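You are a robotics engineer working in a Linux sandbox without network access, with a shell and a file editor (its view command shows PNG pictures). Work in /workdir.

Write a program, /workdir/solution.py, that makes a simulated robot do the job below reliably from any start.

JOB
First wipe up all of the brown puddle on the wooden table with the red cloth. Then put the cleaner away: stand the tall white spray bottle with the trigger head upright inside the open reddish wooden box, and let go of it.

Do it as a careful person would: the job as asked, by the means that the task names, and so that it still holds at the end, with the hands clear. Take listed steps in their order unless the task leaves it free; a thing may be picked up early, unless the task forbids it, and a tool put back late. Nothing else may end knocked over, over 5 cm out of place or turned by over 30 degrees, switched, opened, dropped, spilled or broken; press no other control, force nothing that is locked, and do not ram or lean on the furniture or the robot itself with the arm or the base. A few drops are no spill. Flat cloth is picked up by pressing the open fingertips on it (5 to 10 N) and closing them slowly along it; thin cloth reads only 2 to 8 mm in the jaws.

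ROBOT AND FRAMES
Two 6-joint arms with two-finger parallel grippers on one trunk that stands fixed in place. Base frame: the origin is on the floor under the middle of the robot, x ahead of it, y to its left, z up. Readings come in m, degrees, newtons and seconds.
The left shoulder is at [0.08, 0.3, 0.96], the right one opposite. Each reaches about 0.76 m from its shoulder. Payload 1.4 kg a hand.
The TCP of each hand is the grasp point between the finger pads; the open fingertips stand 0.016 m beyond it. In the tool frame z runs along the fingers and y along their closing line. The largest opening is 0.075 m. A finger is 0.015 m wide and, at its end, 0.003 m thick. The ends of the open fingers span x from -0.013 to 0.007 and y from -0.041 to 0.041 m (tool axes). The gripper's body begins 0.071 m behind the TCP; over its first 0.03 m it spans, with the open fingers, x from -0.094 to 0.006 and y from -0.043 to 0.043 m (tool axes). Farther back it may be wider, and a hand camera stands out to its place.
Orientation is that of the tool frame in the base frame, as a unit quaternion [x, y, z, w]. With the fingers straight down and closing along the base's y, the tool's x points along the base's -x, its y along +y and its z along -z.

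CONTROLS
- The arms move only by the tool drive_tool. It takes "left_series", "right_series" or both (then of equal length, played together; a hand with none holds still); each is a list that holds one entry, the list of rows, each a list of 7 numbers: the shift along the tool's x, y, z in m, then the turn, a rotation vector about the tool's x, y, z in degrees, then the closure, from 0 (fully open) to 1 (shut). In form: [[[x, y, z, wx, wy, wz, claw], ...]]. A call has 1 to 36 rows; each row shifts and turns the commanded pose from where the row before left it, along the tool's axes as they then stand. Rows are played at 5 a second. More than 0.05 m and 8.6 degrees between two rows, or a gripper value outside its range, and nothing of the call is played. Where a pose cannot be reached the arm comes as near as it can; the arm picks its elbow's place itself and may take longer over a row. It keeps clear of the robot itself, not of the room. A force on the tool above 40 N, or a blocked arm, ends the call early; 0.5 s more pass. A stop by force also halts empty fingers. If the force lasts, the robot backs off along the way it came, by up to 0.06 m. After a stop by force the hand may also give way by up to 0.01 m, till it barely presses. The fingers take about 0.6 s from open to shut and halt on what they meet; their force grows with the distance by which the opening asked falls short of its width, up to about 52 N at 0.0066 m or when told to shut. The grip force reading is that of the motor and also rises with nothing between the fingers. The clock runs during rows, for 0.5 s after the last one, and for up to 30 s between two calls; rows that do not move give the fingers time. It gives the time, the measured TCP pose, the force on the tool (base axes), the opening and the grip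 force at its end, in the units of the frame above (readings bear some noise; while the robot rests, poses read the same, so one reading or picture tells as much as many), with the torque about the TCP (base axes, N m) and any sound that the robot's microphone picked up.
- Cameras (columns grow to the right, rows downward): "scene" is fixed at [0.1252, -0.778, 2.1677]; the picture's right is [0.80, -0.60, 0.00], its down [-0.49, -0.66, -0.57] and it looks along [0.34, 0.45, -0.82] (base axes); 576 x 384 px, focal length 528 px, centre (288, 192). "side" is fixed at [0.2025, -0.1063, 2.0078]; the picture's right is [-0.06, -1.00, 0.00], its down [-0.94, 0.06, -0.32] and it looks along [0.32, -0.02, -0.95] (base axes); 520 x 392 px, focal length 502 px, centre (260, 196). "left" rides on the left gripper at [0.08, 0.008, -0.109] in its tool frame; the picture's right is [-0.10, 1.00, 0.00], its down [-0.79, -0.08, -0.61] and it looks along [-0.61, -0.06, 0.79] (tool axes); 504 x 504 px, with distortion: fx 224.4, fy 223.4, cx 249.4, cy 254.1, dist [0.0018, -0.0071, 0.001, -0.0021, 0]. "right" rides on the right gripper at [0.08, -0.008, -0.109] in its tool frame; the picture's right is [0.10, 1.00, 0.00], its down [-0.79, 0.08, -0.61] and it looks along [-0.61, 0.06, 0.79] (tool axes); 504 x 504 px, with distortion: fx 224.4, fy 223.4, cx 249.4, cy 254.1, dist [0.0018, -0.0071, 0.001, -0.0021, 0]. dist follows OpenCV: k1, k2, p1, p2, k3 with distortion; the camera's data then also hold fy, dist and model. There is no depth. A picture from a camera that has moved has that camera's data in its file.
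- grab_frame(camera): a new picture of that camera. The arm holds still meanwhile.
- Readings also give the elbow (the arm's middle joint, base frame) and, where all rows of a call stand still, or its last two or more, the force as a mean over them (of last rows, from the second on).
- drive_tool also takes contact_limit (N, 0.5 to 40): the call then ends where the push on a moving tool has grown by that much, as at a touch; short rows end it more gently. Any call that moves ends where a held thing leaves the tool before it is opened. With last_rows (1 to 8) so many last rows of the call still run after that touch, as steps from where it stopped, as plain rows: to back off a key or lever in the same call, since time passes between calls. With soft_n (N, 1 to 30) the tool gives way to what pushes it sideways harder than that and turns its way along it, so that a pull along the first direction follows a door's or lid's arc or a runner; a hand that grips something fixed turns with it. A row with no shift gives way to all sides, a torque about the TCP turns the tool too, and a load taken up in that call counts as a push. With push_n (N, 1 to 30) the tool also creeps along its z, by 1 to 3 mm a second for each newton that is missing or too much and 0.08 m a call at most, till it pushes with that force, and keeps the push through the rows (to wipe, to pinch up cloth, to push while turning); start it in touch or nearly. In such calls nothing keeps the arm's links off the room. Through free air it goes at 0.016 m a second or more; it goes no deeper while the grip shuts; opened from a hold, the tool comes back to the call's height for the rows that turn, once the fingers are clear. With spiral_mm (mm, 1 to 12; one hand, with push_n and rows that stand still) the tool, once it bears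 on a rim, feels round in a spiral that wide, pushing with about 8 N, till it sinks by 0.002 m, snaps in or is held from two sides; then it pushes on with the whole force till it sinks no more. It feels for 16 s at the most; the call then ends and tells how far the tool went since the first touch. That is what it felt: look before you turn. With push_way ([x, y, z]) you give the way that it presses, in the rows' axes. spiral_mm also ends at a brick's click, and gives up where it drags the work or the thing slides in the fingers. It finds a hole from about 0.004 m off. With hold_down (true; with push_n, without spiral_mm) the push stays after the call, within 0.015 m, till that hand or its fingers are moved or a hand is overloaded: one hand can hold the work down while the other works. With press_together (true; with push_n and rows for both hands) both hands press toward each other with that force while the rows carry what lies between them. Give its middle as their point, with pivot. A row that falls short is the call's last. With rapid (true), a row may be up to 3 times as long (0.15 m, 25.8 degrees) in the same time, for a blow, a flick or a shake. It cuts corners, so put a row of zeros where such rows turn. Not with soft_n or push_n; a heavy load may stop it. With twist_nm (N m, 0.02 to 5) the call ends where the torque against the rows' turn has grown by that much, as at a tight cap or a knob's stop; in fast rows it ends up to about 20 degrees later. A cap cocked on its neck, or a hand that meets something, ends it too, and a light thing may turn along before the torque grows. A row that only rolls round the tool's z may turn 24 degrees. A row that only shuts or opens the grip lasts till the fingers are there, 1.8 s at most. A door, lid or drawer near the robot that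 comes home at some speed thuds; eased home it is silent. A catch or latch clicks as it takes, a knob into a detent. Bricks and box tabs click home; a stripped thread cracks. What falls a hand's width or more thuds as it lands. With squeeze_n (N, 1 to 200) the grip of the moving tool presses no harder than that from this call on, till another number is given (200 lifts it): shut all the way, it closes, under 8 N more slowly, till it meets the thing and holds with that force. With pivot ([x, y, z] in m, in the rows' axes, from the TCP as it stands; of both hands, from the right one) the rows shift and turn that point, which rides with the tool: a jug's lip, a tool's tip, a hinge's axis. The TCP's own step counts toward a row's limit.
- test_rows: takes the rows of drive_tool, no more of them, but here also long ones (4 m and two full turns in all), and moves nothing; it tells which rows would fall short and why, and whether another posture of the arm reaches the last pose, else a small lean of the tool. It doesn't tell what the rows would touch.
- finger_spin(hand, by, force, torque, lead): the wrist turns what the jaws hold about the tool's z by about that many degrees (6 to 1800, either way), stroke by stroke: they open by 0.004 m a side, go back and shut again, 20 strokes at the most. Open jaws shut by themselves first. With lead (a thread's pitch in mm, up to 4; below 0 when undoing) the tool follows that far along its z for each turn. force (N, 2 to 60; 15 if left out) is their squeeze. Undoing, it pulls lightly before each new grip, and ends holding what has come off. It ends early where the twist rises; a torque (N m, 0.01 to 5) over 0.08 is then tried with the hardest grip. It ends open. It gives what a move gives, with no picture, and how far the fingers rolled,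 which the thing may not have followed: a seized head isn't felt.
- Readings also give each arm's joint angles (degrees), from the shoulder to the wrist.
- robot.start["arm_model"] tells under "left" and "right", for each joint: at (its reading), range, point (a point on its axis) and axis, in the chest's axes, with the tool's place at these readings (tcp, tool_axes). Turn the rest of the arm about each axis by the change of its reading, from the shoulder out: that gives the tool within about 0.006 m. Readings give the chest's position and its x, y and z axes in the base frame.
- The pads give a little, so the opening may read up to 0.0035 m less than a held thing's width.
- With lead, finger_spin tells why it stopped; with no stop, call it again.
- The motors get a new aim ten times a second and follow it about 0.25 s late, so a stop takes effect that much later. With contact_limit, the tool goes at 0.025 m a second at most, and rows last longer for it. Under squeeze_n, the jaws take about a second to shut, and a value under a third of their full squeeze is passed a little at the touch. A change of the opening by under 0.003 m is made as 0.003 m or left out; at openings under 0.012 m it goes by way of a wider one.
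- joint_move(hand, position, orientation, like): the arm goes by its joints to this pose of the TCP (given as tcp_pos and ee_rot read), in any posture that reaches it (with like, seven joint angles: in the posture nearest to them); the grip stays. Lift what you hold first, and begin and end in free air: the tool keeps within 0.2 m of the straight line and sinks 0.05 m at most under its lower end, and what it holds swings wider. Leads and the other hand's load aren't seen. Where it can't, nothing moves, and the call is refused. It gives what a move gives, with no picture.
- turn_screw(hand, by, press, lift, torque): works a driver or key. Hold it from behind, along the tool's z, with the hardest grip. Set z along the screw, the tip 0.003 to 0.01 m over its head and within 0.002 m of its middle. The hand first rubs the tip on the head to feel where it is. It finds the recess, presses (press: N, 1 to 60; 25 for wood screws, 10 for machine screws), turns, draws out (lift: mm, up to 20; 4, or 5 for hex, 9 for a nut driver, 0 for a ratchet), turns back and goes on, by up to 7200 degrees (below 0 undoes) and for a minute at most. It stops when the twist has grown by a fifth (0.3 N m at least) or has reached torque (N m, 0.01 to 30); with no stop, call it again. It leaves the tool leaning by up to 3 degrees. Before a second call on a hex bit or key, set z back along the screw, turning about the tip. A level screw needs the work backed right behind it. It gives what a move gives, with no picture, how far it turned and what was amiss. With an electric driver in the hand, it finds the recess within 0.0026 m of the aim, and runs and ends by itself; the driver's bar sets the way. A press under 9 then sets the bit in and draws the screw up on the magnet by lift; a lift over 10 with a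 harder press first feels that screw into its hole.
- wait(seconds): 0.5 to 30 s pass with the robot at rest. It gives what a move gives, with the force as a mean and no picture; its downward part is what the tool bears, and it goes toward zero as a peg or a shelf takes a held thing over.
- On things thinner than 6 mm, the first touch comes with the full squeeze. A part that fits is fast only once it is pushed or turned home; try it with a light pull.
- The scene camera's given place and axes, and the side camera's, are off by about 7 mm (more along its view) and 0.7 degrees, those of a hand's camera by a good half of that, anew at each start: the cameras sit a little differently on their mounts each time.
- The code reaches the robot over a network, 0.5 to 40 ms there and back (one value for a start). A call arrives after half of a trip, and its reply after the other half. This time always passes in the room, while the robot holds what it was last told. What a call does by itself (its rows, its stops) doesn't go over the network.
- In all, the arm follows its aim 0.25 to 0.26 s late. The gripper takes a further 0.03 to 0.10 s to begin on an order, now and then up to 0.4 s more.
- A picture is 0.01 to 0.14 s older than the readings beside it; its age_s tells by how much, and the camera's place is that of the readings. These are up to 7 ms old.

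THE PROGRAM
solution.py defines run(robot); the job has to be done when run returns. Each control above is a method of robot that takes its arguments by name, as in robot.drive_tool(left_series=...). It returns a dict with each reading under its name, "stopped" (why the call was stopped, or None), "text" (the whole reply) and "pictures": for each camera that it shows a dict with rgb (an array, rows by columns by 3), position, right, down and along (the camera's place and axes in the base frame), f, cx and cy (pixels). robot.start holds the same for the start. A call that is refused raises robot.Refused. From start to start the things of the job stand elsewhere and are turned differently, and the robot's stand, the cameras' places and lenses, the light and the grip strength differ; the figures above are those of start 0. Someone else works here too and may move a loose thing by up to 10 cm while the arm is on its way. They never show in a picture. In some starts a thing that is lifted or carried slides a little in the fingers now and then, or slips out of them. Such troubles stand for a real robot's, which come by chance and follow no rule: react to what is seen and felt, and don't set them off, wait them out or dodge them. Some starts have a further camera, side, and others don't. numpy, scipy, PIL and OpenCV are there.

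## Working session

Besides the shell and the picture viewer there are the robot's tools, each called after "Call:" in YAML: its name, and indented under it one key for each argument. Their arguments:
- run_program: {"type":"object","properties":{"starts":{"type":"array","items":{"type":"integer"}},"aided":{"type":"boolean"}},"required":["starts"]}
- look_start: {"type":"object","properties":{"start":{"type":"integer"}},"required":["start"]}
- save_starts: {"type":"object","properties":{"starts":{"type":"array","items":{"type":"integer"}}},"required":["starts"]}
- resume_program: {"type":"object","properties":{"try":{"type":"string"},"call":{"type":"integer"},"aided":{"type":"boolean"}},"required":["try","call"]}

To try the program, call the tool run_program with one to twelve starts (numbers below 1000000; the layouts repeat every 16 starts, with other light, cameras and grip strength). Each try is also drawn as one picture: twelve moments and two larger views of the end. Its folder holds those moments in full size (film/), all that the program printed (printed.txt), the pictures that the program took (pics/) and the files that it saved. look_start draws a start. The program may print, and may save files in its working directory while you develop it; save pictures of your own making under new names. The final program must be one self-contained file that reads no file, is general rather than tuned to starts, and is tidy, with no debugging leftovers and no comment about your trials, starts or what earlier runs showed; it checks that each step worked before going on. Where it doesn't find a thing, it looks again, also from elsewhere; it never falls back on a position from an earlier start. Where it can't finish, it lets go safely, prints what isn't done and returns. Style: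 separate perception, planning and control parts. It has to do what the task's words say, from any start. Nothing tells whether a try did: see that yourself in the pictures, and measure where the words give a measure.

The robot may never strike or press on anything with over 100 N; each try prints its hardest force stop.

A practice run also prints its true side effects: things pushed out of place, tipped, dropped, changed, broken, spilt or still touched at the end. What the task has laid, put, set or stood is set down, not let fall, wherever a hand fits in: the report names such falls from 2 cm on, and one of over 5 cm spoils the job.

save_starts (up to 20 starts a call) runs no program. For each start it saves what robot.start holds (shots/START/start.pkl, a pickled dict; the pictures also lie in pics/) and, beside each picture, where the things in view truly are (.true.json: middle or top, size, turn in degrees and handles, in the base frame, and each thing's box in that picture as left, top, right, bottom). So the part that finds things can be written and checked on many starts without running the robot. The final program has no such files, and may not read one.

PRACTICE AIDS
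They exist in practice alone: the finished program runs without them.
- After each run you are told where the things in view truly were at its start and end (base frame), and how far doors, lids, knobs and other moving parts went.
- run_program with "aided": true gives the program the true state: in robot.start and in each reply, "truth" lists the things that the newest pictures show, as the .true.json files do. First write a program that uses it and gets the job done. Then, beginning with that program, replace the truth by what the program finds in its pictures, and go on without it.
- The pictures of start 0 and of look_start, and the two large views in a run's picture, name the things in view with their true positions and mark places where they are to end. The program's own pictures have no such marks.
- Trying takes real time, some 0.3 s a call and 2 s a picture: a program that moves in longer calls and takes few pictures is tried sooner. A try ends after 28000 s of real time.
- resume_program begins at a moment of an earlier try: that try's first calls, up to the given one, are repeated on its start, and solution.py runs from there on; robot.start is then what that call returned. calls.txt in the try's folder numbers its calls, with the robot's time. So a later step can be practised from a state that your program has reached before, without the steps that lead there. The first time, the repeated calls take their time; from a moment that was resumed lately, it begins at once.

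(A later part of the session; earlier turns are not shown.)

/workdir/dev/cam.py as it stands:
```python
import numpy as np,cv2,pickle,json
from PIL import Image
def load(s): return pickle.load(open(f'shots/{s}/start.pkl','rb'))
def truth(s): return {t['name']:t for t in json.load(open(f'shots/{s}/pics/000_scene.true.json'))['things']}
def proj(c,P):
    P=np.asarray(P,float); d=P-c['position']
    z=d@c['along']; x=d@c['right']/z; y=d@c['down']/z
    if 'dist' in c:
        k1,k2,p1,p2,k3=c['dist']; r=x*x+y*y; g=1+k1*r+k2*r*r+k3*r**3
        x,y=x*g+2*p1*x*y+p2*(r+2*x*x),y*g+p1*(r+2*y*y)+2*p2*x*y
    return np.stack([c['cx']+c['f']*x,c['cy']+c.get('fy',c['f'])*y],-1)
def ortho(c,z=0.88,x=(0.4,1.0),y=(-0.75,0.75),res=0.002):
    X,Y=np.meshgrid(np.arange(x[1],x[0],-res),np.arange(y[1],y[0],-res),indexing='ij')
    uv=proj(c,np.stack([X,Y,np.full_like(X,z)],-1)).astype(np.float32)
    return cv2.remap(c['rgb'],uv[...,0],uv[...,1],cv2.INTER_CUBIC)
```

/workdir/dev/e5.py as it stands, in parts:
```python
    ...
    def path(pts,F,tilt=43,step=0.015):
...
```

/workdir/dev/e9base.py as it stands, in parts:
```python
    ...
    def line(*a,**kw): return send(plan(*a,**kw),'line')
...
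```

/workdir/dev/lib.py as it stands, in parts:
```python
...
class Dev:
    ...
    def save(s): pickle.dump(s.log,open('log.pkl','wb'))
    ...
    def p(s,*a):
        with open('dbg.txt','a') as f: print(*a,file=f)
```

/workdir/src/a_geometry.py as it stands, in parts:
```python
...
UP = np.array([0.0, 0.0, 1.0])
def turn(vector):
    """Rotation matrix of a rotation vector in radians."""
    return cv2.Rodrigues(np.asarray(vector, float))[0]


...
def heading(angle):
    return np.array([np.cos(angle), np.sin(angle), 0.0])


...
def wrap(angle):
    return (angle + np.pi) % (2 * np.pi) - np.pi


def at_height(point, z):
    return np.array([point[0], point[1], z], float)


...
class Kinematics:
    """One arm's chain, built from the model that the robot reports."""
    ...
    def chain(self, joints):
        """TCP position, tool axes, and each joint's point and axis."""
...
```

View /workdir/v/a.png

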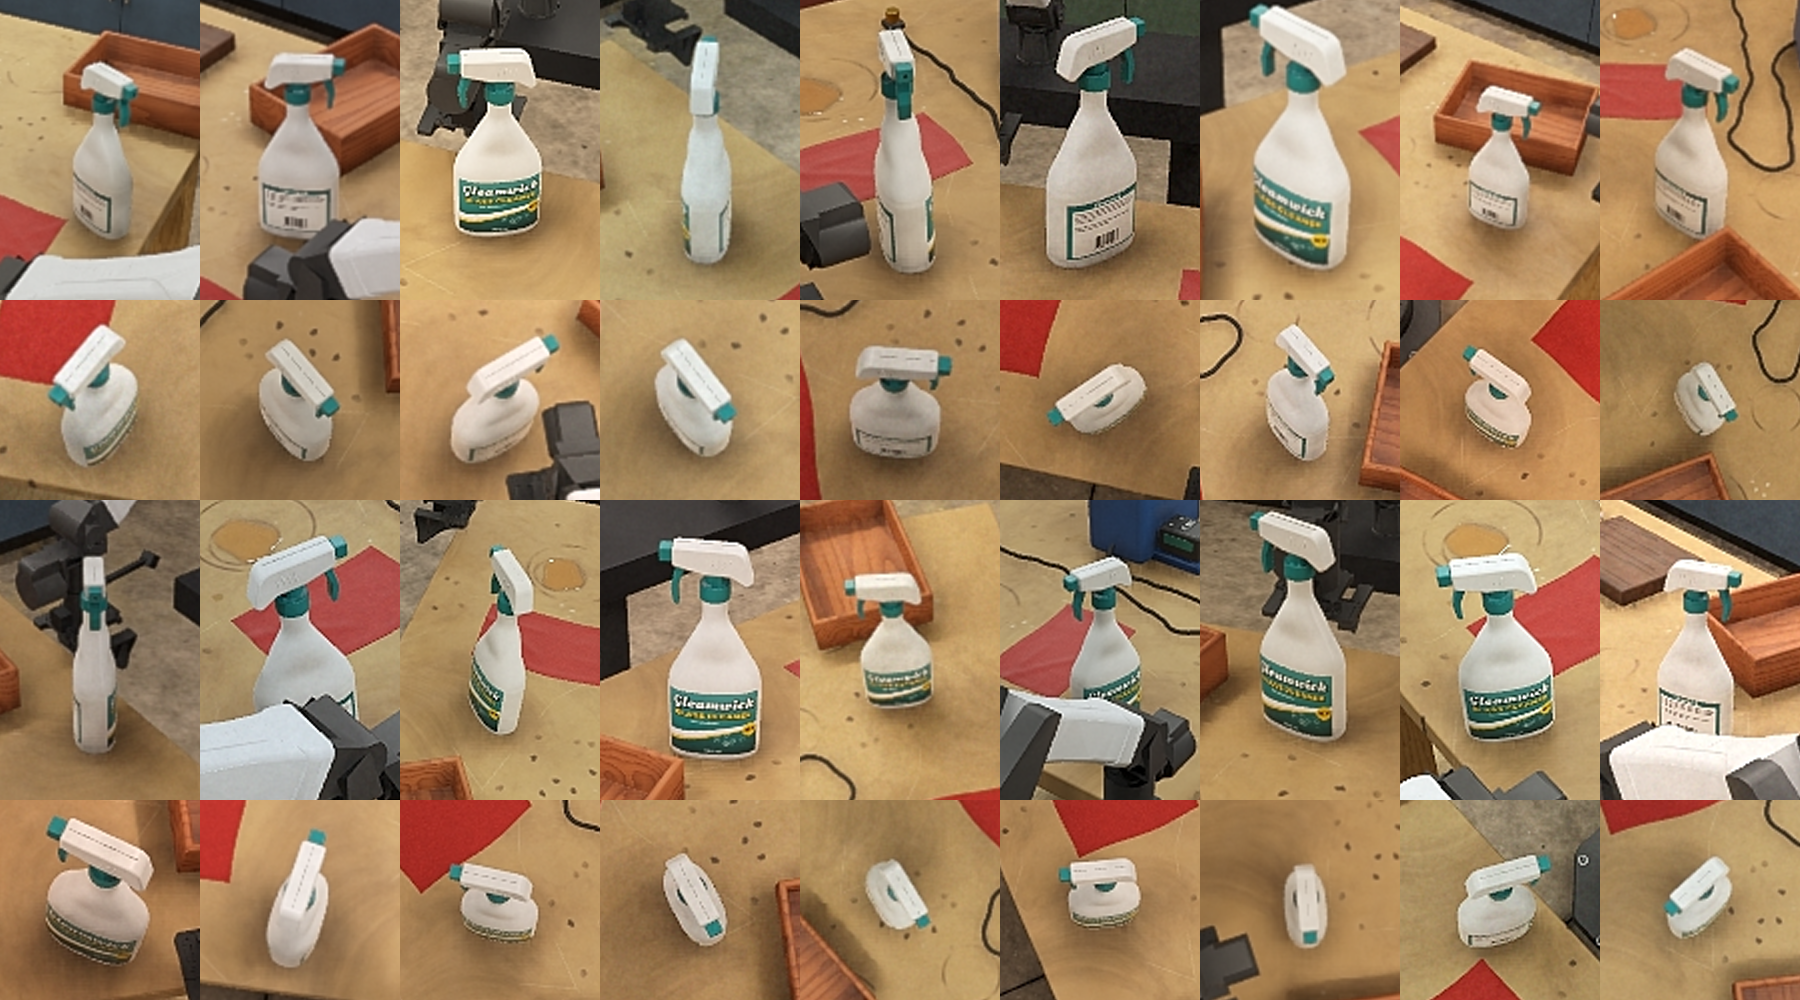

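```bash
cd /workdir; python3 - <<'EOF'
import sys; sys.path.insert(0,'dev')
from cam import *
D=[];F=[]
for s in range(76):
    st=load(s)
    for cn in ('left','right'): c=st['pictures'][cn]; D.append(c['dist']); F.append([c['f'],c['fy'],c['cx'],c['cy']])
    for cn in ('scene','side'): assert 'dist' not in st['pictures'][cn]
print(np.min(D,0),np.max(D,0),np.min(F,0),np.max(F,0)); print({k:(type(v),getattr(v,'shape',None)) for k,v in st['pictures']['left'].items()}); print(st['pictures']['left'].get('model'))
print([ (cn,st['pictures'][cn]['rgb'].shape) for cn in st['pictures']], list(st.keys()))
EOF
cat > src/b_perception.py <<'EOF'
# ----------------------------------------------------------------------------
# Perception
# ----------------------------------------------------------------------------

TABLE_HEIGHT = 0.88
WORK_AREA = ((0.44, 0.88), (-0.70, 0.70))  # the part of the table within the arms' reach
CELL = 0.002  # of the maps of the table top

BOX_HALF = np.array([0.10, 0.14])
BOX_HEIGHT = 0.07
BOX_WALL = 0.012
BOTTLE_HALF = np.array([0.052, 0.029])  # along and across the nozzle's direction
COLLAR_HEIGHT = 0.219


def ramp(value, zero, one):
    return np.clip((value - zero) / (one - zero), 0.0, 1.0)


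def grid(x_range, y_range, step, z):
    x, y = np.meshgrid(np.arange(*x_range, step), np.arange(*y_range, step), indexing="ij")
    return np.stack([x, y, np.full_like(x, z)], -1)


class View:
    """A picture with its camera, and its colours told apart against the table's wood."""

    def __init__(self, picture):
        self.position = np.array(picture["position"])
        self.axes = np.array([picture["right"], picture["down"], picture["along"]])
        self.focal = np.array([picture["f"], picture.get("fy", picture["f"])])
        self.centre = np.array([picture["cx"], picture["cy"]])
        self.rgb = np.ascontiguousarray(picture["rgb"], np.uint8)
        if "dist" in picture:
            lens = np.vstack([np.c_[np.diag(self.focal), self.centre], [0, 0, 1]])
            self.rgb = cv2.undistort(self.rgb, lens, np.array(picture["dist"], float))
        red, green, blue = cv2.split(np.log(cv2.GaussianBlur(self.rgb.astype(np.float32), (0, 0), 0.6) + 4))
        self.tones = np.dstack([red - green, green - blue, green])

    def project(self, points):
        local = (points - self.position) @ self.axes.T
        pixels = self.centre + self.focal * local[..., :2] / np.maximum(local[..., 2:], 1e-3)
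        return np.clip(pixels, -4000, 4000).astype(np.float32)

    def sample(self, image, points):
        """The image's values where a 2-D array of points appears; 0 outside the picture."""
        return cv2.remap(image, self.project(points), None, cv2.INTER_LINEAR)

    @cached_property
    def colours(self):
        """How well each pixel fits each colour of the job, from 0 to 1."""
        top = self.sample(self.tones, grid(*WORK_AREA, 0.01, TABLE_HEIGHT)).reshape(-1, 3)
        wooden = top[(top[:, 0] > 0) & (top[:, 0] < 0.4) & (top[:, 1] > 0.22) & (top[:, 2] > 4.2)]
        wood = np.median(wooden, 0) if len(wooden) > 50 else np.float32([0.21, 0.38, 5.0])
        red, yellow, light = cv2.split(self.tones - wood)
        neutral = ramp(np.hypot(red + 0.19, yellow + 0.33), 0.15, 0.09)
        return {
            "wood": ramp(np.hypot(red, yellow), 0.13, 0.07) * ramp(light, -0.7, -0.45),
            "cloth": ramp(red, 0.32, 0.46) * ramp(yellow, -0.05, -0.13),
            "puddle": (ramp(0.5 * red + 0.87 * yellow, 0.06, 0.22) * ramp(light, -0.45, -0.3)
                       * ramp(abs(0.87 * red - 0.5 * yellow), 0.11, 0.06)),
            "box": ramp(red, 0.1, 0.2) * ramp(red, 0.55, 0.45) * ramp(abs(yellow - 0.05), 0.24, 0.16),
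            "white": neutral * ramp(light, -0.3, -0.05),
            "dark": ramp(yellow, -0.2, -0.28) * ramp(red, -0.02, -0.1) * ramp(light, -0.3, -0.5),
            "teal": ramp(red, -0.33, -0.55) * ramp(abs(yellow + 0.36), 0.26, 0.16),
        }


def rings(*levels):
    """Points of level ellipses, each given as (height, half length, half width)."""
    angle = np.linspace(0, 2 * np.pi, 24, endpoint=False)
    return np.vstack([np.c_[a * np.cos(angle), b * np.sin(angle), np.full(24, z)] for z, a, b in levels])


def slab(half_width, *profile):
    """Corners of a part with this (x, z) profile."""
    return np.array([(x, y, z) for x, z in profile for y in (-half_width, half_width)])


class Shape:
    """A rigid thing made of convex parts, each of one paint, that stands on its origin."""

    def __init__(self, *parts):
        self.paints = [paint for paint, _ in parts]
        self.parts = [points for _, points in parts]

    def draw(self, view, position, rotation):
        """A picture that holds, for each pixel, the paint seen there (0 for none)."""
        image = np.zeros(view.rgb.shape[:2], np.uint8)
        parts = [points @ rotation.T + position for points in self.parts]
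        for i in np.argsort([-np.linalg.norm(points.mean(0) - view.position) for points in parts]):
            hull = cv2.convexHull(view.project(parts[i]))
            cv2.fillConvexPoly(image, np.round(hull * 16).astype(np.int32), self.paints[i], shift=4)
        return image

    def probes(self):
        """Points spread through the parts, with their paints."""
        for paint, points in zip(self.paints, self.parts):
            for point in points[::max(1, len(points) // 7)]:
                yield paint, 0.8 * point + 0.2 * points.mean(0)


WHITE, TEAL, LABEL, CHERRY = 1, 2, 3, 4
BOTTLE = Shape(
    (LABEL, rings((0.0, 0.052, 0.029), (0.1, 0.052, 0.029))),
    (WHITE, rings((0.1, 0.052, 0.029), (0.118, 0.052, 0.029), (0.135, 0.045, 0.026), (0.183, 0.014, 0.014))),
    (WHITE, rings((0.183, 0.013, 0.013), (0.21, 0.013, 0.013))),
    (TEAL, rings((0.21, 0.017, 0.017), (0.228, 0.017, 0.017))),
    (TEAL, rings((0.228, 0.011, 0.011), (0.24, 0.011, 0.011))),
    (WHITE, slab(0.013, (0.045, 0.248), (0.045, 0.27), (-0.02, 0.268), (-0.04, 0.25), (-0.04, 0.232))),
    (TEAL, slab(0.008, (0.046, 0.25), (0.046, 0.268), (0.059, 0.268), (0.059, 0.25))),
    (TEAL, slab(0.005, (0.034, 0.245), (0.041, 0.245), (0.048, 0.225), (0.044, 0.202), (0.04, 0.202))),
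)
BOX = Shape((CHERRY, slab(BOX_HALF[1], *[(x, z) for x in (-BOX_HALF[0], BOX_HALF[0]) for z in (0, BOX_HEIGHT)])))


def evidence(view):
    """For each paint, a picture of how much each pixel speaks for it or against it.

    Pixels that may belong to the robot, in front of the thing, count for little.
    """
    c = view.colours
    hidden = np.maximum.reduce([c["white"], c["dark"], c["teal"]])
    return {
        WHITE: 2 * c["white"] - 1 + 0.6 * c["dark"] * (1 - c["teal"]),
        TEAL: 6 * c["teal"] - 2,
        LABEL: 1.3 * np.maximum(c["white"], c["teal"]) - 0.3 - 0.7 * np.maximum(c["wood"], c["box"]),
        CHERRY: 2 * c["box"] - 1 + 0.9 * hidden,
    }


Sighting = namedtuple("Sighting", "position yaw match")


def fit(shape, view, area, height):
    """Where in an area the upright shape explains the picture best."""
    maps = evidence(view)
    places = grid(*area, 0.012, height).reshape(-1, 3)
    yaws = rad(np.arange(0, 360, 15))
    rough = np.array([sum(view.sample(maps[paint], (places + turn(yaw * UP) @ point)[None])[0]
                          for paint, point in shape.probes()) for yaw in yaws])

    def agreement(pose):
        image = shape.draw(view, at_height(pose, height), turn(pose[2] * UP))
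        x, y, w, h = cv2.boundingRect(image)
        window = np.s_[y:y + h, x:x + w]
        return {paint: maps[paint][window][image[window] == paint] for paint in set(shape.paints)}

    def score(pose):
        return sum(float(values.sum()) for values in agreement(pose).values())

    found = []
    for _ in range(3):
        place = places[rough.max(0).argmax()]
        rough[:, np.linalg.norm(places - place, axis=1) < 0.05] = -np.inf
        for pose in sorted((np.r_[place[:2], yaw] for yaw in yaws[::2]), key=score)[-3:]:
            found.append(climb(score, pose, np.array([0.008, 0.008, rad(12)])))
    pose = max(found, key=score)
    match = min(values.mean() / maps[paint].max() if values.size else 0.0
                for paint, values in agreement(pose).items())
    return Sighting(at_height(pose, height), wrap(pose[2]), float(match))


def climb(score, start, steps):
    """Pattern search for the nearest peak of a score."""
    best, value = start, score(start)
    for scale in (1.0, 0.5, 0.25, 0.125):
        improved = True
        while improved:
            improved = False
            for step in np.vstack([np.diag(steps), -np.diag(steps)]) * scale:
                trial = score(best + step)
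                if trial > value:
                    best, value, improved = best + step, trial, True
    return best
EOF
cat > dev/head.py <<'EOF'
from collections import namedtuple
from functools import cached_property

import cv2
import numpy as np
from numpy import radians as rad
from scipy.spatial.transform import Rotation

EOF
cat > dev/mod.py <<'EOF'
import glob,sys,pickle,json
for f in ['dev/head.py']+sorted(glob.glob('src/[ab]_*.py')): exec(open(f).read())
from PIL import Image
np.set_printoptions(precision=3,suppress=True,linewidth=170)
def load(s): return pickle.load(open(f'shots/{s}/start.pkl','rb'))
def truth(s):
    out={}
    for f in glob.glob(f'shots/{s%16}/pics/*.true.json'): out.update({t['name']:t for t in json.load(open(f))['things']})
    return out
def btruth(b):
    a=rad(b['yaw']+180); return at_height(np.array(b['centre'])-0.0035*heading(a),b['centre'][2]-0.135),a
def outline(view,shape,p,R,img=None,col=(255,0,255)):
    img=view.rgb.copy() if img is None else img; m=shape.draw(view,p,R)
    e=(cv2.morphologyEx(m,cv2.MORPH_GRADIENT,np.ones((2,2),np.uint8))>0); img[e]=col; return img
EOF
cat > dev/tfit.py <<'EOF'
exec(open('dev/mod.py').read())
import time
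from multiprocessing import Pool
cv2.setNumThreads(1)
def one(s):
    st=load(s); t=truth(s); out=[]
    for cn in ('scene','side'):
        v=View(st['pictures'][cn]); t0=time.time()
        b=fit(BOTTLE,v,WORK_AREA,0.88); p,a=btruth(t['spray bottle'])
        x=fit(BOX,v,WORK_AREA,0.88); tb=t['cherry box']
        out.append([*(b.position-p)[:2],np.degrees(wrap(b.yaw-a)),b.match,*(x.position-tb['centre'])[:2],np.degrees(wrap(2*(x.yaw-rad(tb['yaw']))))/2,x.match,time.time()-t0])
    return out
if __name__=='__main__':
    S=range(76)
    R=np.array(Pool(2).map(one,S))
    for i,cn in enumerate(('scene','side')):
        r=R[:,i]; print(cn,'abs pct 50/90/100'); print(np.percentile(abs(r),[0,50,90,100],axis=0))
        print('box-bottle',np.percentile(np.linalg.norm(r[:,:2]-r[:,4:6],axis=1),[50,90,100]))
        for s in S:
            e=r[s]
            if np.hypot(*e[:2])>0.045 or abs(e[2])>12 or e[3]<0.3 or np.hypot(*e[4:6])>0.045 or abs(e[6])>4 or e[7]<0.5: print(s,e)
EOF
time python3 dev/tfit.py
```

```text
[ 0.0018 -0.0071  0.001  -0.0021  0.    ] [ 0.0018 -0.0071  0.001  -0.0021  0.    ] [224.4 223.4 249.4 254.1] [224.4 223.4 249.4 254.1]
{'position': (<class 'numpy.ndarray'>, (3,)), 'right': (<class 'numpy.ndarray'>, (3,)), 'down': (<class 'numpy.ndarray'>, (3,)), 'along': (<class 'numpy.ndarray'>, (3,)), 'f': (<class 'float'>, None), 'cx': (<class 'float'>, None), 'cy': (<class 'float'>, None), 'fy': (<class 'float'>, None), 'dist': (<class 'numpy.ndarray'>, (5,)), 'model': (<class 'str'>, None), 'age_s': (<class 'float'>, None), 'rgb': (<class 'numpy.ndarray'>, (504, 504, 3))}
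radial
[('scene', (384, 576, 3)), ('right', (504, 504, 3)), ('left', (504, 504, 3)), ('side', (392, 520, 3))] ['stopped', 'text', 'time', 'left_tcp_pos', 'left_ee_rot', 'left_wrist_force', 'left_ft_torque', 'left_grip_width', 'left_gripper_force', 'left_joint angles', 'left_elbow', 'right_tcp_pos', 'right_ee_rot', 'right_wrist_force', 'right_ft_torque', 'right_grip_width', 'right_gripper_force', 'right_joint angles', 'right_elbow', 'chest position', 'chest axes', 'pictures', 'arm_model']
scene abs pct 50/90/100
[[ 0.     0.     0.     0.     0.     0.001  0.     0.096  0.472]
 [ 0.007  0.009  2.5    0.313  0.008  0.01   1.     0.573  0.556]
 [ 0.016  0.019  7.     0.546  0.039  0.037  9.     0.789  0.643]
 [ 0.047  0.644 62.     0.841  0.05   0.126 73.     0.893  0.854]]
box-bottle [0.008 0.074 0.636]
0 [0.013 0.023 5.    0.079 0.011 0.017 0.5   0.702 0.589]
1 [-0.009  0.005 -5.5    0.166 -0.001  0.005 13.5    0.096  0.474]
2 [-0.005  0.005 -1.5    0.019 -0.004  0.009  0.5    0.412  0.529]
3 [-0.004  0.012 -0.5    0.213  0.003  0.006  0.5    0.893  0.512]
6 [ 0.003  0.007  9.     0.313  0.05  -0.1   54.     0.153  0.473]
8 [-0.014  0.007  5.     0.216 -0.008  0.012  0.5    0.581  0.568]
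9 [-0.007  0.002 -3.5    0.641 -0.031  0.005 -2.     0.389  0.607]
10 [-0.007 -0.01  -1.     0.006  0.003 -0.002 -0.5    0.491  0.516]
11 [ 0.002 -0.008 -3.     0.485  0.002 -0.008 -0.5    0.345  0.475]
14 [-0.006  0.017  0.5    0.25  -0.007  0.015  0.5    0.692  0.512]
15 [-0.001  0.005  2.    -0.052  0.014  0.003  0.5    0.517  0.619]
16 [ -0.01   -0.    -10.     -0.159   0.012  -0.089 -73.      0.375   0.54 ]
17 [ 0.006 -0.007 -1.     0.26   0.044 -0.077  9.     0.226  0.472]
19 [  0.047   0.644 -62.      0.     -0.006   0.01   -1.      0.778   0.475]
23 [-0.013  0.017 -4.     0.017 -0.024  0.032  0.5    0.151  0.475]
26 [-0.008 -0.012  5.     0.431 -0.004 -0.002 -0.5    0.399  0.616]
27 [ 0.001  0.011 -3.     0.256 -0.001  0.002  1.     0.702  0.523]
29 [ 0.008 -0.019 -1.     0.072  0.006 -0.019 -1.     0.554  0.537]
30 [ 0.003 -0.001  8.     0.319  0.032 -0.001 -1.     0.24   0.598]
31 [-0.044 -0.016 -1.     0.479 -0.043 -0.026  0.5    0.66   0.558]
32 [ 0.002  0.001  2.     0.186 -0.002  0.002  0.5    0.641  0.521]
33 [-0.015  0.019 -5.5    0.2    0.05  -0.042  9.     0.223  0.504]
35 [ 0.009 -0.004  5.5    0.117  0.01   0.003  2.     0.294  0.517]
42 [ -0.003   0.     -7.     -0.138   0.04   -0.126 -44.      0.105   0.495]
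43 [ 0.015 -0.026  0.     0.084  0.049 -0.086  1.     0.51   0.54 ]
44 [ 0.005  0.01  -0.     0.309  0.027  0.023 -1.     0.478  0.605]
45 [0.01  0.015 6.5   0.345 0.043 0.015 2.    0.321 0.577]
46 [-0.003 -0.007  5.     0.028  0.004 -0.009  0.5    0.474  0.563]
47 [ 0.    -0.     0.5    0.298  0.003  0.004  0.5    0.749  0.508]
48 [  0.013  -0.012  -7.      0.011   0.035  -0.111 -73.      0.374   0.591]
49 [ 0.001  0.011 -7.     0.032  0.004  0.022  0.     0.176  0.518]
51 [0.004 0.011 2.5   0.201 0.006 0.026 0.5   0.278 0.535]
53 [  0.011  -0.006  -5.      0.118   0.044  -0.12  -65.      0.194   0.542]
54 [-0.027 -0.021  6.    -0.019 -0.016  0.003  0.     0.464  0.606]
55 [-0.002 -0.004  3.5    0.127  0.008 -0.021  8.     0.276  0.517]
56 [ 0.002 -0.014  2.     0.195  0.004 -0.013  0.5    0.615  0.505]
57 [ 0.006  0.004 14.5   -0.175  0.001  0.006 -0.5    0.19   0.509]
58 [-0.001  0.006 -7.    -0.111 -0.008  0.016 -2.     0.189  0.564]
61 [0.011 0.019 2.    0.271 0.037 0.02  0.5   0.394 0.618]
62 [ 0.012  0.017  2.     0.491  0.013  0.003 -1.     0.437  0.645]
64 [ 0.01  -0.009  8.     0.022 -0.004 -0.012 -1.     0.607  0.777]
65 [ 0.006 -0.012  6.5    0.3    0.006 -0.015  0.     0.389  0.533]
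69 [ 0.011  0.005 -3.5    0.518  0.009  0.002 -2.     0.381  0.627]
70 [ -0.007  -0.025   0.      0.141   0.038  -0.031 -27.      0.108   0.525]
71 [-0.005  0.009 -1.     0.299 -0.005  0.006 -1.     0.515  0.551]
74 [-0.004  0.     2.    -0.148 -0.012  0.002 -2.     0.282  0.574]
side abs pct 50/90/100
[[  0.      0.      0.      0.      0.      0.      0.      0.452   0.446]
 [  0.009   0.007   3.      0.084   0.004   0.005   0.5     0.807   0.518]
 [  0.183   0.678 153.      0.329   0.012   0.01    1.      0.91    0.628]
 [  0.322   0.847 180.      0.511   0.016   0.022   1.5     0.92    0.717]]
box-bottle [0.006 0.685 0.85 ]
0 [-0.084  0.48  -1.     0.     0.013 -0.002  0.5    0.638  0.546]
2 [-0.011  0.001  1.5    0.221 -0.008  0.001 -1.     0.904  0.566]
4 [-0.012  0.001 -0.5    0.166 -0.013  0.004 -0.     0.878  0.483]
5 [-0.004 -0.006 -2.     0.114 -0.009  0.    -0.5    0.632  0.507]
7 [ 0.001 -0.003  3.5    0.215  0.002 -0.007  0.5    0.854  0.585]
8 [-0.001 -0.006  2.     0.294  0.    -0.004  0.5    0.881  0.482]
9 [ 0.014  0.001  1.    -0.208  0.014  0.    -0.5    0.495  0.63 ]
11 [-0.206  0.651 63.     0.    -0.013  0.003 -0.5    0.881  0.446]
12 [-0.001 -0.001  1.5    0.299 -0.006  0.001 -1.     0.859  0.48 ]
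13 [ 0.008 -0.025 98.     0.143  0.011  0.008  0.5    0.754  0.471]
14 [-0.003  0.006  2.    -0.03  -0.002  0.008  0.5    0.826  0.498]
16 [  -0.094    0.512 -178.       0.       0.002    0.006    0.5      0.75     0.502]
18 [  -0.149    0.629 -132.       0.      -0.002    0.002   -1.       0.712    0.648]
19 [0.002 0.007 1.    0.295 0.001 0.007 0.5   0.758 0.463]
20 [ -0.252   0.562 -89.      0.     -0.002   0.006  -0.      0.645   0.661]
21 [ 0.004 -0.001  1.     0.115  0.004  0.003 -0.5    0.744  0.498]
23 [-0.003 -0.001  2.     0.055 -0.002 -0.002  0.5    0.872  0.564]
24 [ 0.008  0.006 -4.     0.238  0.003  0.003 -1.     0.893  0.488]
25 [ -0.168   0.56  107.5     0.      0.007   0.001  -0.5     0.573   0.672]
26 [  -0.1      0.678 -151.       0.      -0.01     0.003   -0.5      0.693    0.501]
27 [   0.026    0.819 -177.       0.      -0.005    0.002    1.       0.848    0.493]
29 [-0.01  -0.001  2.     0.081 -0.012  0.     0.5    0.913  0.555]
30 [ 0.007  0.011 -1.    -0.209  0.006  0.011  0.5    0.865  0.55 ]
31 [-0.184 -0.441 14.     0.     0.003 -0.007  0.5    0.868  0.485]
32 [ -0.082   0.664 146.      0.      0.004   0.004  -1.      0.62    0.467]
33 [-0.001  0.005  0.5    0.134 -0.001  0.006  0.     0.853  0.503]
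34 [  -0.144    0.629 -135.       0.      -0.01     0.009   -1.       0.749    0.64 ]
35 [  0.015   0.636 106.      0.     -0.002   0.009   0.5     0.749   0.469]
36 [-0.01  -0.008  4.     0.122 -0.01  -0.008 -0.     0.91   0.485]
37 [ 0.011 -0.01   2.5   -0.079  0.013 -0.015 -0.5    0.678  0.558]
38 [ -0.002   0.003 180.      0.017  -0.006   0.01   -1.5     0.452   0.531]
39 [ -0.181   0.793 155.      0.     -0.001   0.001  -1.      0.888   0.483]
40 [  -0.322    0.766 -106.       0.       0.      -0.007    0.5      0.833    0.479]
41 [  -0.101    0.678 -167.       0.       0.       0.005   -0.5      0.738    0.615]
43 [-0.014  0.819 39.     0.    -0.007  0.022  1.     0.871  0.482]
44 [ 0.002  0.008 -0.     0.079  0.001  0.01  -1.     0.914  0.509]
45 [  -0.286    0.775 -160.       0.      -0.003   -0.007   -1.       0.86     0.487]
46 [-0.003  0.005 -1.     0.237 -0.002  0.009  0.5    0.781  0.524]
47 [-0.007 -0.001 -2.5   -0.056 -0.009  0.002 -1.     0.74   0.58 ]
48 [ 0.001 -0.003  2.     0.056  0.001 -0.007  0.5    0.797  0.645]
49 [  0.121  -0.659 161.      0.      0.008  -0.007   0.      0.862   0.503]
50 [  -0.155    0.661 -126.       0.      -0.007    0.005   -1.       0.661    0.595]
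51 [-0.005 -0.     1.     0.269 -0.004  0.001 -1.     0.84   0.536]
52 [-0.004 -0.003  4.     0.184 -0.001 -0.004 -0.     0.92   0.544]
55 [ -0.181   0.661 143.      0.     -0.004  -0.004   0.5     0.854   0.491]
57 [ -0.132   0.57  109.      0.     -0.008   0.013  -0.5     0.643   0.627]
58 [ -0.106   0.524 -10.      0.      0.016  -0.007  -0.5     0.727   0.625]
59 [-0.002 -0.001  1.5    0.082 -0.005 -0.003  1.     0.818  0.541]
60 [-0.002  0.002 -0.    -0.1   -0.002  0.007  0.5    0.91   0.565]
61 [ -0.278  -0.493 -82.      0.     -0.001  -0.004   0.5     0.874   0.512]
62 [  -0.31     0.539 -160.       0.       0.001    0.007    0.5      0.844    0.717]
63 [-0.168  0.847 86.     0.    -0.005  0.012 -1.     0.63   0.512]
64 [ 0.006 -0.002  2.    -0.094  0.007  0.002  0.5    0.704  0.508]
65 [-0.015  0.009  2.     0.085 -0.013  0.006  1.5    0.901  0.515]
66 [-0.007  0.005  3.     0.1   -0.008  0.008 -1.     0.917  0.569]
67 [ -0.009   0.644 -56.      0.      0.003   0.007  -1.      0.732   0.47 ]
68 [-0.009 -0.004  2.5   -0.105 -0.01   0.002 -0.     0.865  0.502]
69 [ 0.001 -0.001 -2.    -0.12  -0.003  0.002 -0.5    0.731  0.634]
70 [ 0.011 -0.001 -1.5   -0.19   0.01   0.003  0.     0.856  0.566]
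71 [  0.232  -0.527 143.      0.     -0.004  -0.006   0.5     0.913   0.568]
72 [ 0.006 -0.003 -4.     0.219  0.003 -0.004  0.5    0.917  0.578]
73 [  0.179  -0.526 118.      0.     -0.007   0.004   1.      0.817   0.547]
74 [-0.008 -0.004  2.    -0.143 -0.006  0.003  1.     0.599  0.556]
75 [  -0.182    0.815 -147.       0.      -0.006    0.008    1.       0.895    0.498]
real	0m44.679s
user	1m24.015s
sys	0m0.196s
```

```bash
cd /workdir; cat > dev/cues.py <<'EOF'
exec(open('dev/mod.py').read())
def cue_img(v):
    c=v.colours; col=dict(wood=(90,80,50),cloth=(255,0,0),puddle=(255,255,0),box=(255,120,0),white=(255,255,255),dark=(0,0,110),teal=(0,255,200))
    return np.clip(sum(c[k][...,None]*np.float32(x) for k,x in col.items()),0,255).astype(np.uint8)
if __name__=='__main__':
    rows=[]
    for a in sys.argv[1:]:
        s,cn=a.split(':'); v=View(load(int(s))['pictures'][cn]); 
        im=np.hstack([cv2.resize(x,(450,300),interpolation=cv2.INTER_AREA) for x in (v.rgb,cue_img(v))]); rows.append(im)
    if len(rows)%2: rows.append(rows[0]*0)
    Image.fromarray(np.vstack([np.hstack(rows[i:i+2]) for i in range(0,len(rows),2)])).save('v/a.png')
EOF
python3 dev/cues.py 1:scene 6:scene 16:scene 42:scene 57:scene 19:scene 9:side 38:side
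```

```text
(no output)
```

View /workdir/v/a.png

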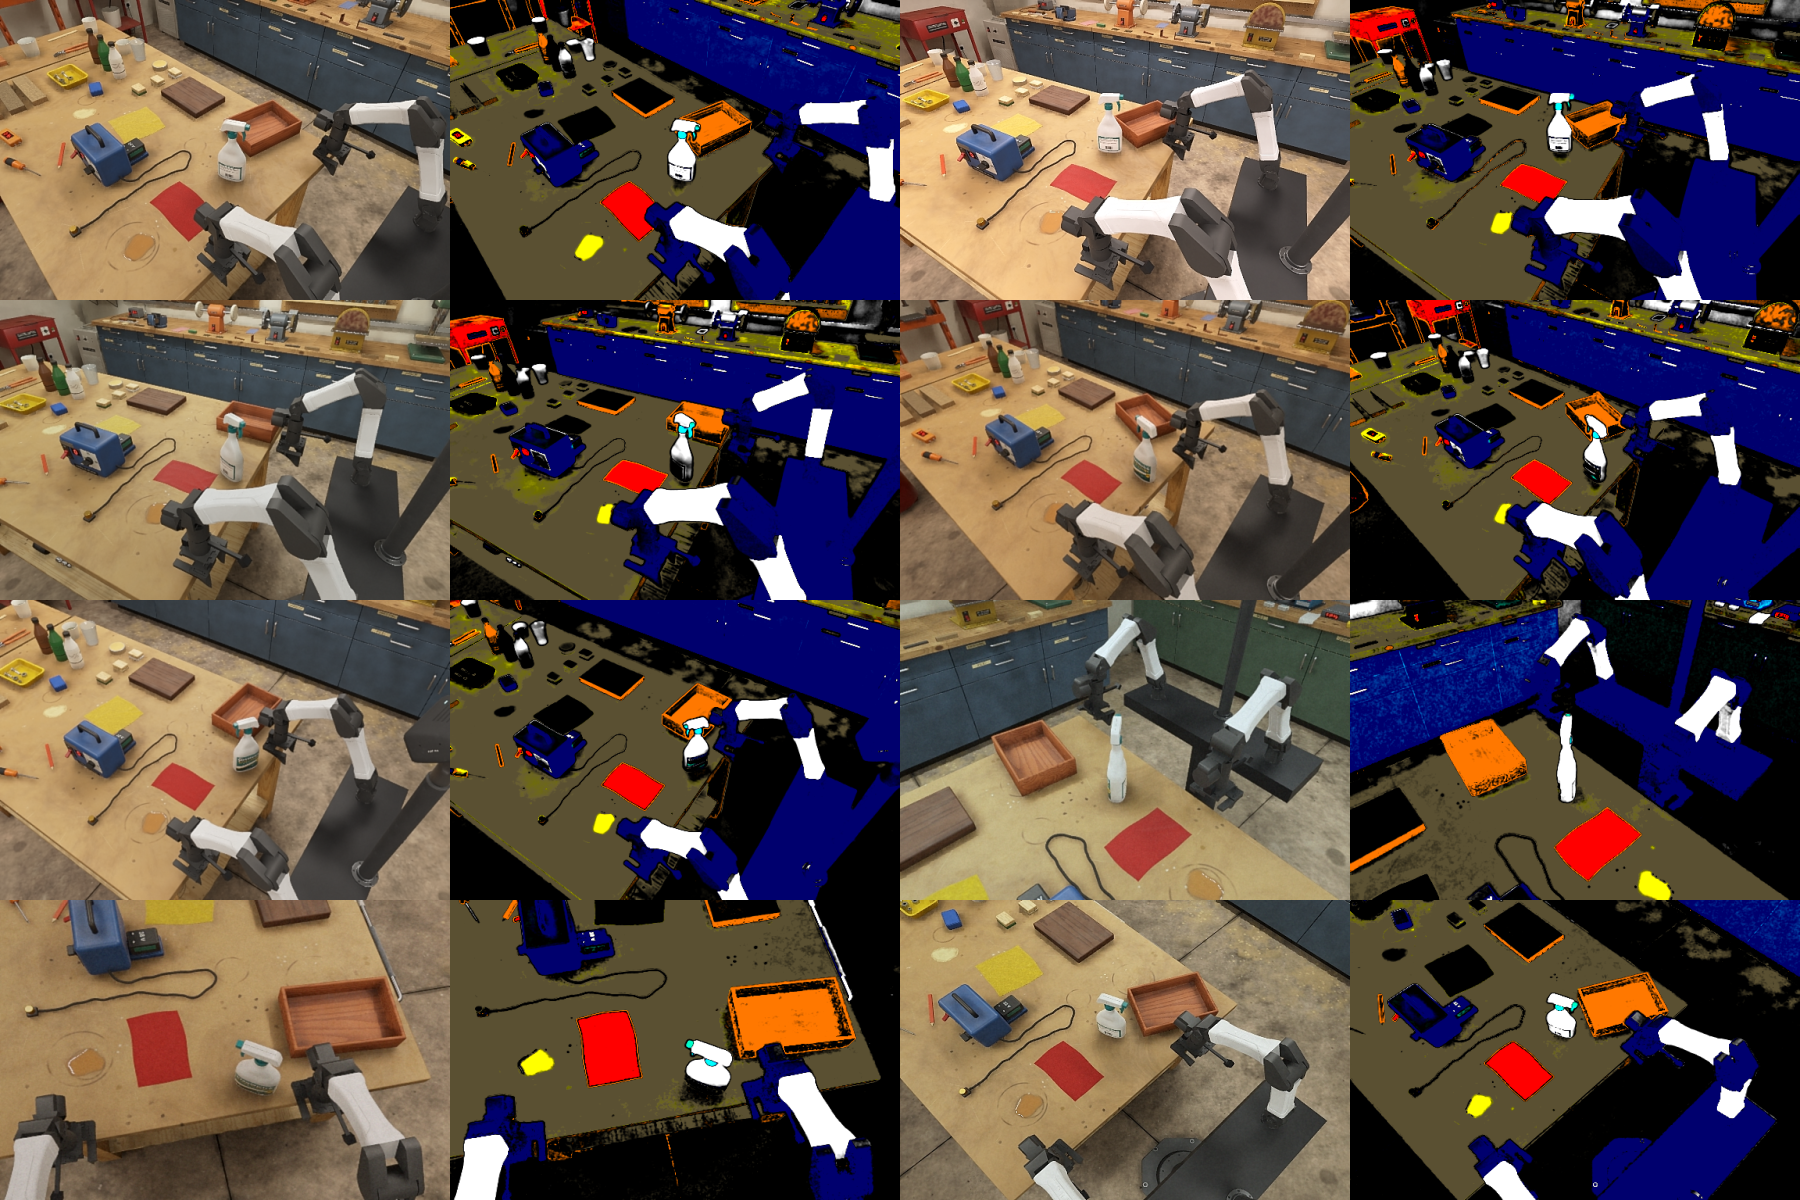

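```bash
cd /workdir; cat > dev/hist.py <<'EOF'
exec(open('dev/mod.py').read())
def rel(v):
    top=v.sample(v.tones,grid(*WORK_AREA,0.01,0.88)).reshape(-1,3)
    w=top[(top[:,0]>0)&(top[:,0]<0.4)&(top[:,1]>0.22)&(top[:,2]>4.2)]
    return v.tones-np.median(w,0)
D={k:[] for k in ('box','white','label','teal','bg','cloth')}
for s in range(0,76):
    st=load(s); t=truth(s)
    for cn in ('scene','side'):
        v=View(st['pictures'][cn]); T=rel(v); maps=evidence(v); p,a=btruth(t['spray bottle'])
        def sc(q):
            m=BOTTLE.draw(v,at_height(q,0.88),turn(q[2]*UP)); return sum(maps[k][m==k].sum() for k in (1,2,3))
        q=climb(sc,np.r_[p[:2],a],np.array([0.006,0.006,0.0001]))
        m=BOTTLE.draw(v,at_height(q,0.88),turn(q[2]*UP))
        tb=t['cherry box']; mb=BOX.draw(v,at_height(np.array(tb['centre'])[:2]+q[:2]-p[:2],0.88),turn(rad(tb['yaw'])*UP))
        er=lambda x,n:cv2.erode(x.astype(np.uint8),np.ones((n,n),np.uint8))>0
        D['box'].append(T[er((mb>0)&(m==0),5)]); D['white'].append(T[er(m==1,3)]); D['label'].append(T[er(m==3,3)]); D['teal'].append(T[er(m==2,2)])
        work=np.zeros(m.shape,np.uint8); cv2.fillConvexPoly(work,cv2.convexHull(v.project(np.array([[x,y,z] for x in WORK_AREA[0] for y in WORK_AREA[1] for z in (0.88,1.15)]))).astype(np.int32),1)
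        D['bg'].append(T[er((m==0)&(mb==0),7)&(work>0)][::7])
tiles=[]
for k in ('box','white','label','teal','bg'):
    X=np.vstack(D[k]); col=[]
    for (i,j,rx,ry) in ((0,1,(-1.2,1.2),(-0.8,0.8)),(1,2,(-0.8,0.8),(-2,1)),(0,2,(-1.2,1.2),(-2,1))):
        H=np.histogram2d(X[:,j],X[:,i],(160,180),(ry,rx))[0][::-1]; H=np.log1p(H/H.sum()*3e4); im=cv2.applyColorMap((H/H.max()*255).astype(np.uint8),cv2.COLORMAP_INFERNO)[...,::-1]
        im=cv2.resize(im,(360,320),interpolation=cv2.INTER_NEAREST).copy()
        for x in np.arange(-2,1.3,0.2):
            if rx[0]<x<rx[1]: u=int((x-rx[0])/(rx[1]-rx[0])*360); cv2.line(im,(u,0),(u,320),(0,160,0) if abs(x)<.01 else (50,50,50)); cv2.putText(im,f'{x:.1f}',(u-12,315),0,0.3,(255,255,255))
            if ry[0]<x<ry[1]: u=int(320-(x-ry[0])/(ry[1]-ry[0])*320); cv2.line(im,(0,u),(360,u),(0,160,0) if abs(x)<.01 else (50,50,50)); cv2.putText(im,f'{x:.1f}',(0,u+3),0,0.3,(255,255,255))
        cv2.putText(im,k+' '+'abl'[i]+'-'+'abl'[j],(30,15),0,0.5,(0,255,255)); col.append(im)
    tiles.append(np.vstack(col))
Image.fromarray(np.hstack(tiles)).save('v/a.png')
EOF
python3 dev/hist.py
```

```text
(no output)
```

View /workdir/v/a.png

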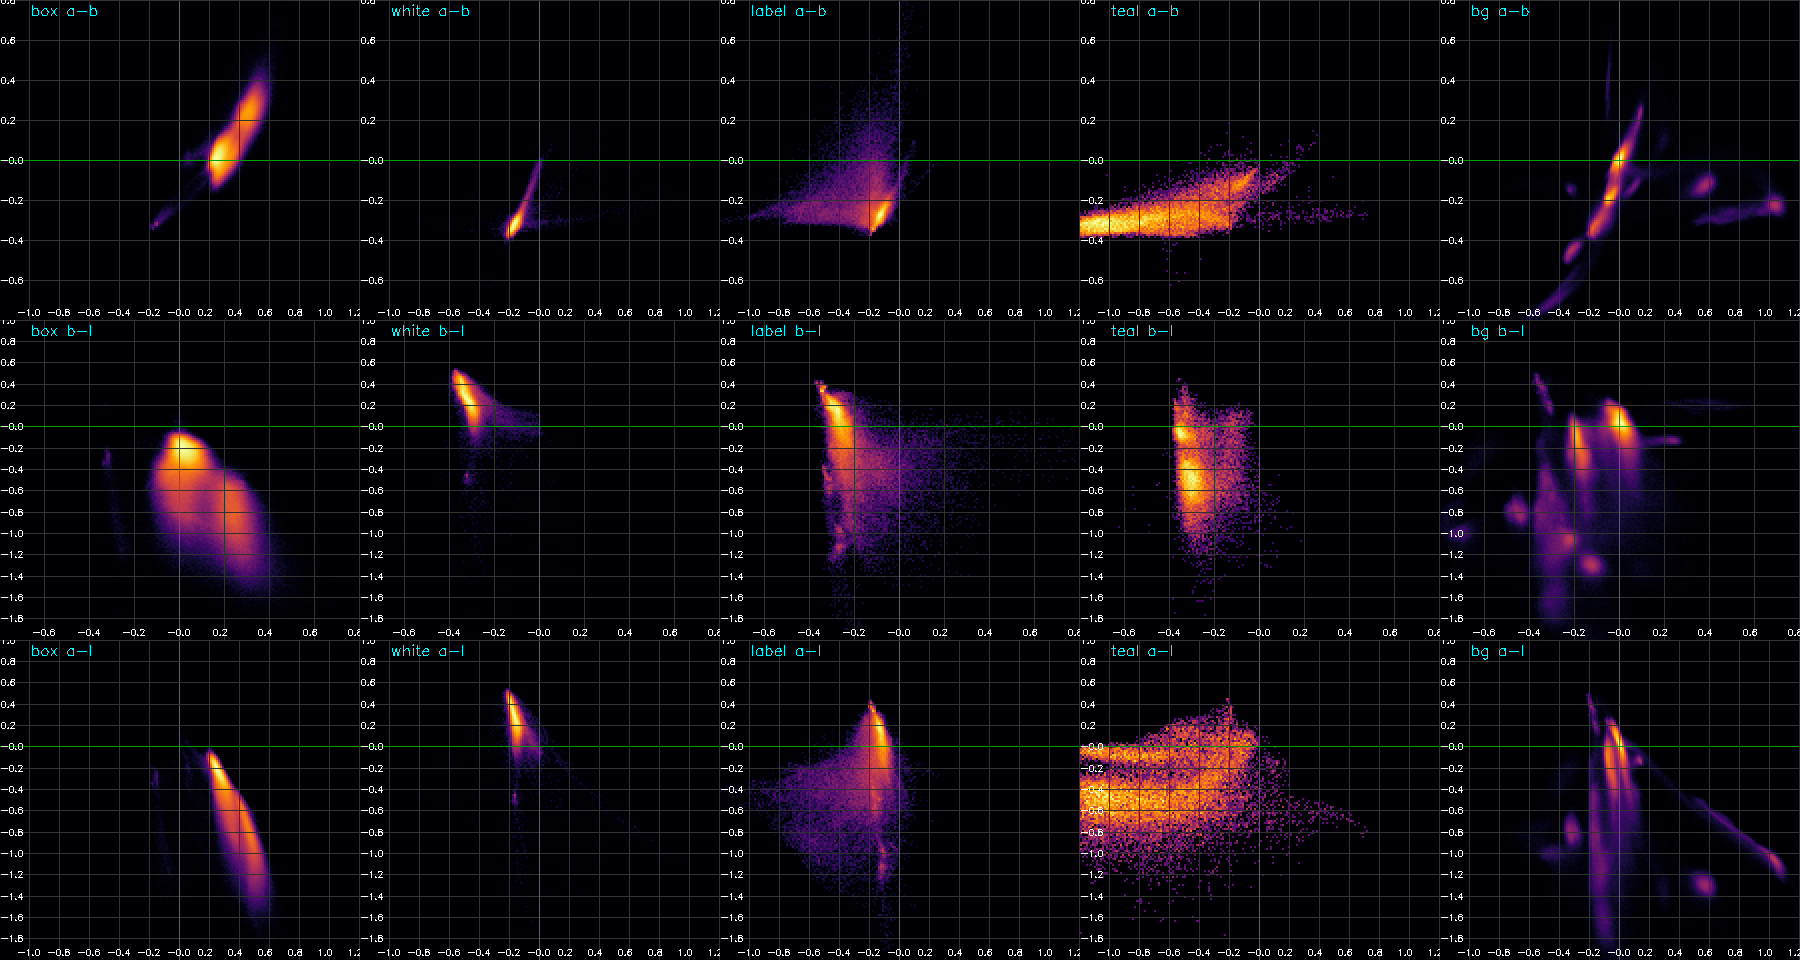

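```bash
cd /workdir; python3 - <<'EOF'
s=open('src/b_perception.py').read()
a=s.index('        neutral = ramp'); b=s.index('def rings')
s=s[:a]+'''        grey = ramp(yellow, -0.2, -0.28) * ramp(red, 0.0, -0.08)
        return {
            "wood": ramp(np.hypot(red, yellow), 0.13, 0.07) * ramp(light, -0.7, -0.45),
            "cloth": ramp(red, 0.3, 0.44) * ramp(yellow, -0.08, -0.16) * ramp(light + red, -0.65, -0.45),
            "puddle": (ramp(0.5 * red + 0.87 * yellow, 0.06, 0.22) * ramp(light, -0.45, -0.3)
                       * ramp(abs(0.87 * red - 0.5 * yellow), 0.11, 0.06)),
            "box": ramp(red, 0.1, 0.2) * ramp(abs(red - 0.7 * yellow - 0.3), 0.24, 0.15),
            "grey": grey,
            "white": grey * ramp(light, -0.45, -0.2) * ramp(yellow, -0.55, -0.45),
            "teal": ramp(red, -0.3, -0.55) * ramp(abs(yellow + 0.29), 0.2, 0.12),
        }

    def covered_by(self, links):
        """1 where the robot's links, given as pairs of points, may be in the picture."""
        mask = np.zeros(self.rgb.shape[:2], np.float32)
        for link in links:
            depth = ((link - self.position) @ self.axes[2]).min()
            if depth > 0.1:
                ends = self.project(link).astype(int).tolist()
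                cv2.line(mask, *ends, 1.0, int(2 * LINK_RADIUS * self.focal[0] / depth))
        return mask


'''+s[b:]
a=s.index('def evidence'); b=s.index('Sighting =')
s=s[:a]+'''def evidence(view, links):
    """For each paint, a picture of how much each pixel speaks for it or against it.

    Grey pixels may belong to the robot, in front of the thing, and count for little.
    """
    c = view.colours
    white = c["white"] * (1 - view.covered_by(links))
    return {
        WHITE: 1.3 * white - 1 + 0.7 * c["grey"] * (1 - c["teal"]),
        TEAL: 5 * c["teal"] - 1,
        LABEL: 1.2 * np.maximum(white, c["teal"]) - 0.2 - 0.8 * np.maximum(c["wood"], c["box"]),
        CHERRY: 2 * c["box"] - 1 + 0.9 * c["grey"],
    }


'''+s[b:]
s=s.replace('def fit(shape, view, area, height):','def fit(shape, view, links, area, height):').replace('maps = evidence(view)','maps = evidence(view, links)')
s=s.replace('COLLAR_HEIGHT = 0.219\n','COLLAR_HEIGHT = 0.219\nLINK_RADIUS = 0.055\n')
s=s.replace('''    match = min(values.mean() / maps[paint].max() if values.size else 0.0
                for paint, values in agreement(pose).items())
''','''    match = score(pose) / max(1, sum(values.size for values in agreement(pose).values()))
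''')
open('src/b_perception.py','w').write(s)
s=open('dev/tfit.py').read()
s=s.replace('v,WORK_AREA','v,links(st),WORK_AREA').replace('e[3]<0.3','e[3]<0.45')
open('dev/tfit.py','w').write(s)
EOF
cat >> dev/mod.py <<'EOF'
def links(st,r=None):
    out=[]
    for h in ('left','right'):
        k=Kinematics(st,h); P=k.chain(rad(np.array((r or st)[h+'_joint angles'])[k.real]))[2]; out+=[P[1:3],P[2:4]]
    return out
EOF
sed -i 's/dark=(0,0,110)/grey=(0,0,110)/' dev/cues.py
time python3 dev/tfit.py
```

```text
scene abs pct 50/90/100
[[ 0.     0.     0.     0.192  0.     0.     0.     0.472  0.558]
 [ 0.007  0.009  3.     0.817  0.006  0.009  1.     0.918  0.667]
 [ 0.016  0.019  7.     0.986  0.017  0.02   2.     0.973  0.804]
 [ 0.045  0.027 17.5    1.164  0.039  0.04   5.     0.997  1.253]]
box-bottle [0.006 0.01  0.045]
10 [-0.006 -0.01   3.5    0.192 -0.001 -0.011 -0.5    0.94   1.087]
15 [ 0.002  0.003 -7.     0.425 -0.005  0.007 -1.     0.901  0.718]
23 [ -0.013   0.017 -10.      0.637  -0.02    0.023   2.      0.481   0.586]
26 [-0.008 -0.012  2.     0.263 -0.005 -0.004  1.     0.885  0.667]
31 [-0.045 -0.016  0.5    0.934 -0.039 -0.021  0.5    0.994  0.612]
33 [ -0.013   0.013 -17.5     0.501  -0.005   0.013   0.      0.747   0.628]
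43 [ 0.015 -0.025  0.     0.638  0.021 -0.04   1.     0.842  0.612]
53 [ 0.011 -0.006 -5.     0.729  0.015  0.002 -5.     0.587  0.573]
55 [-0.004 -0.007 -2.5    0.707 -0.001 -0.009  2.     0.472  0.635]
side abs pct 50/90/100
[[0.    0.    0.    0.596 0.    0.    0.    0.786 0.527]
 [0.004 0.004 1.75  0.799 0.004 0.005 0.5   0.938 0.606]
 [0.011 0.009 4.    0.88  0.012 0.01  1.    0.964 0.693]
 [0.015 0.019 9.    0.991 0.016 0.022 3.    0.984 1.09 ]]
box-bottle [0.003 0.006 0.01 ]
real	0m53.287s
user	1m35.630s
sys	0m0.311s
```

```bash
cd /workdir; cat > dev/cues2.py <<'EOF'
exec(open('dev/cues.py').read().split("if __name__")[0])
rows=[]
for s in (4,7,10,15):
    log=pickle.load(open(f'runs/008_start{s}/log.pkl','rb'))
    pics=[r['pictures']['right'] for r in log[1:] if 'right' in (r.get('pictures') or {})]
    row=[]
    for p in (pics[0],pics[1],pics[4]):
        v=View(p); c=np.s_[100:400,100:400]; row+=[v.rgb[c],cue_img(v)[c]]
    rows.append(np.hstack(row))
Image.fromarray(np.vstack(rows)).save('v/a.png')
EOF
python3 dev/cues2.py
```

```text
(no output)
```

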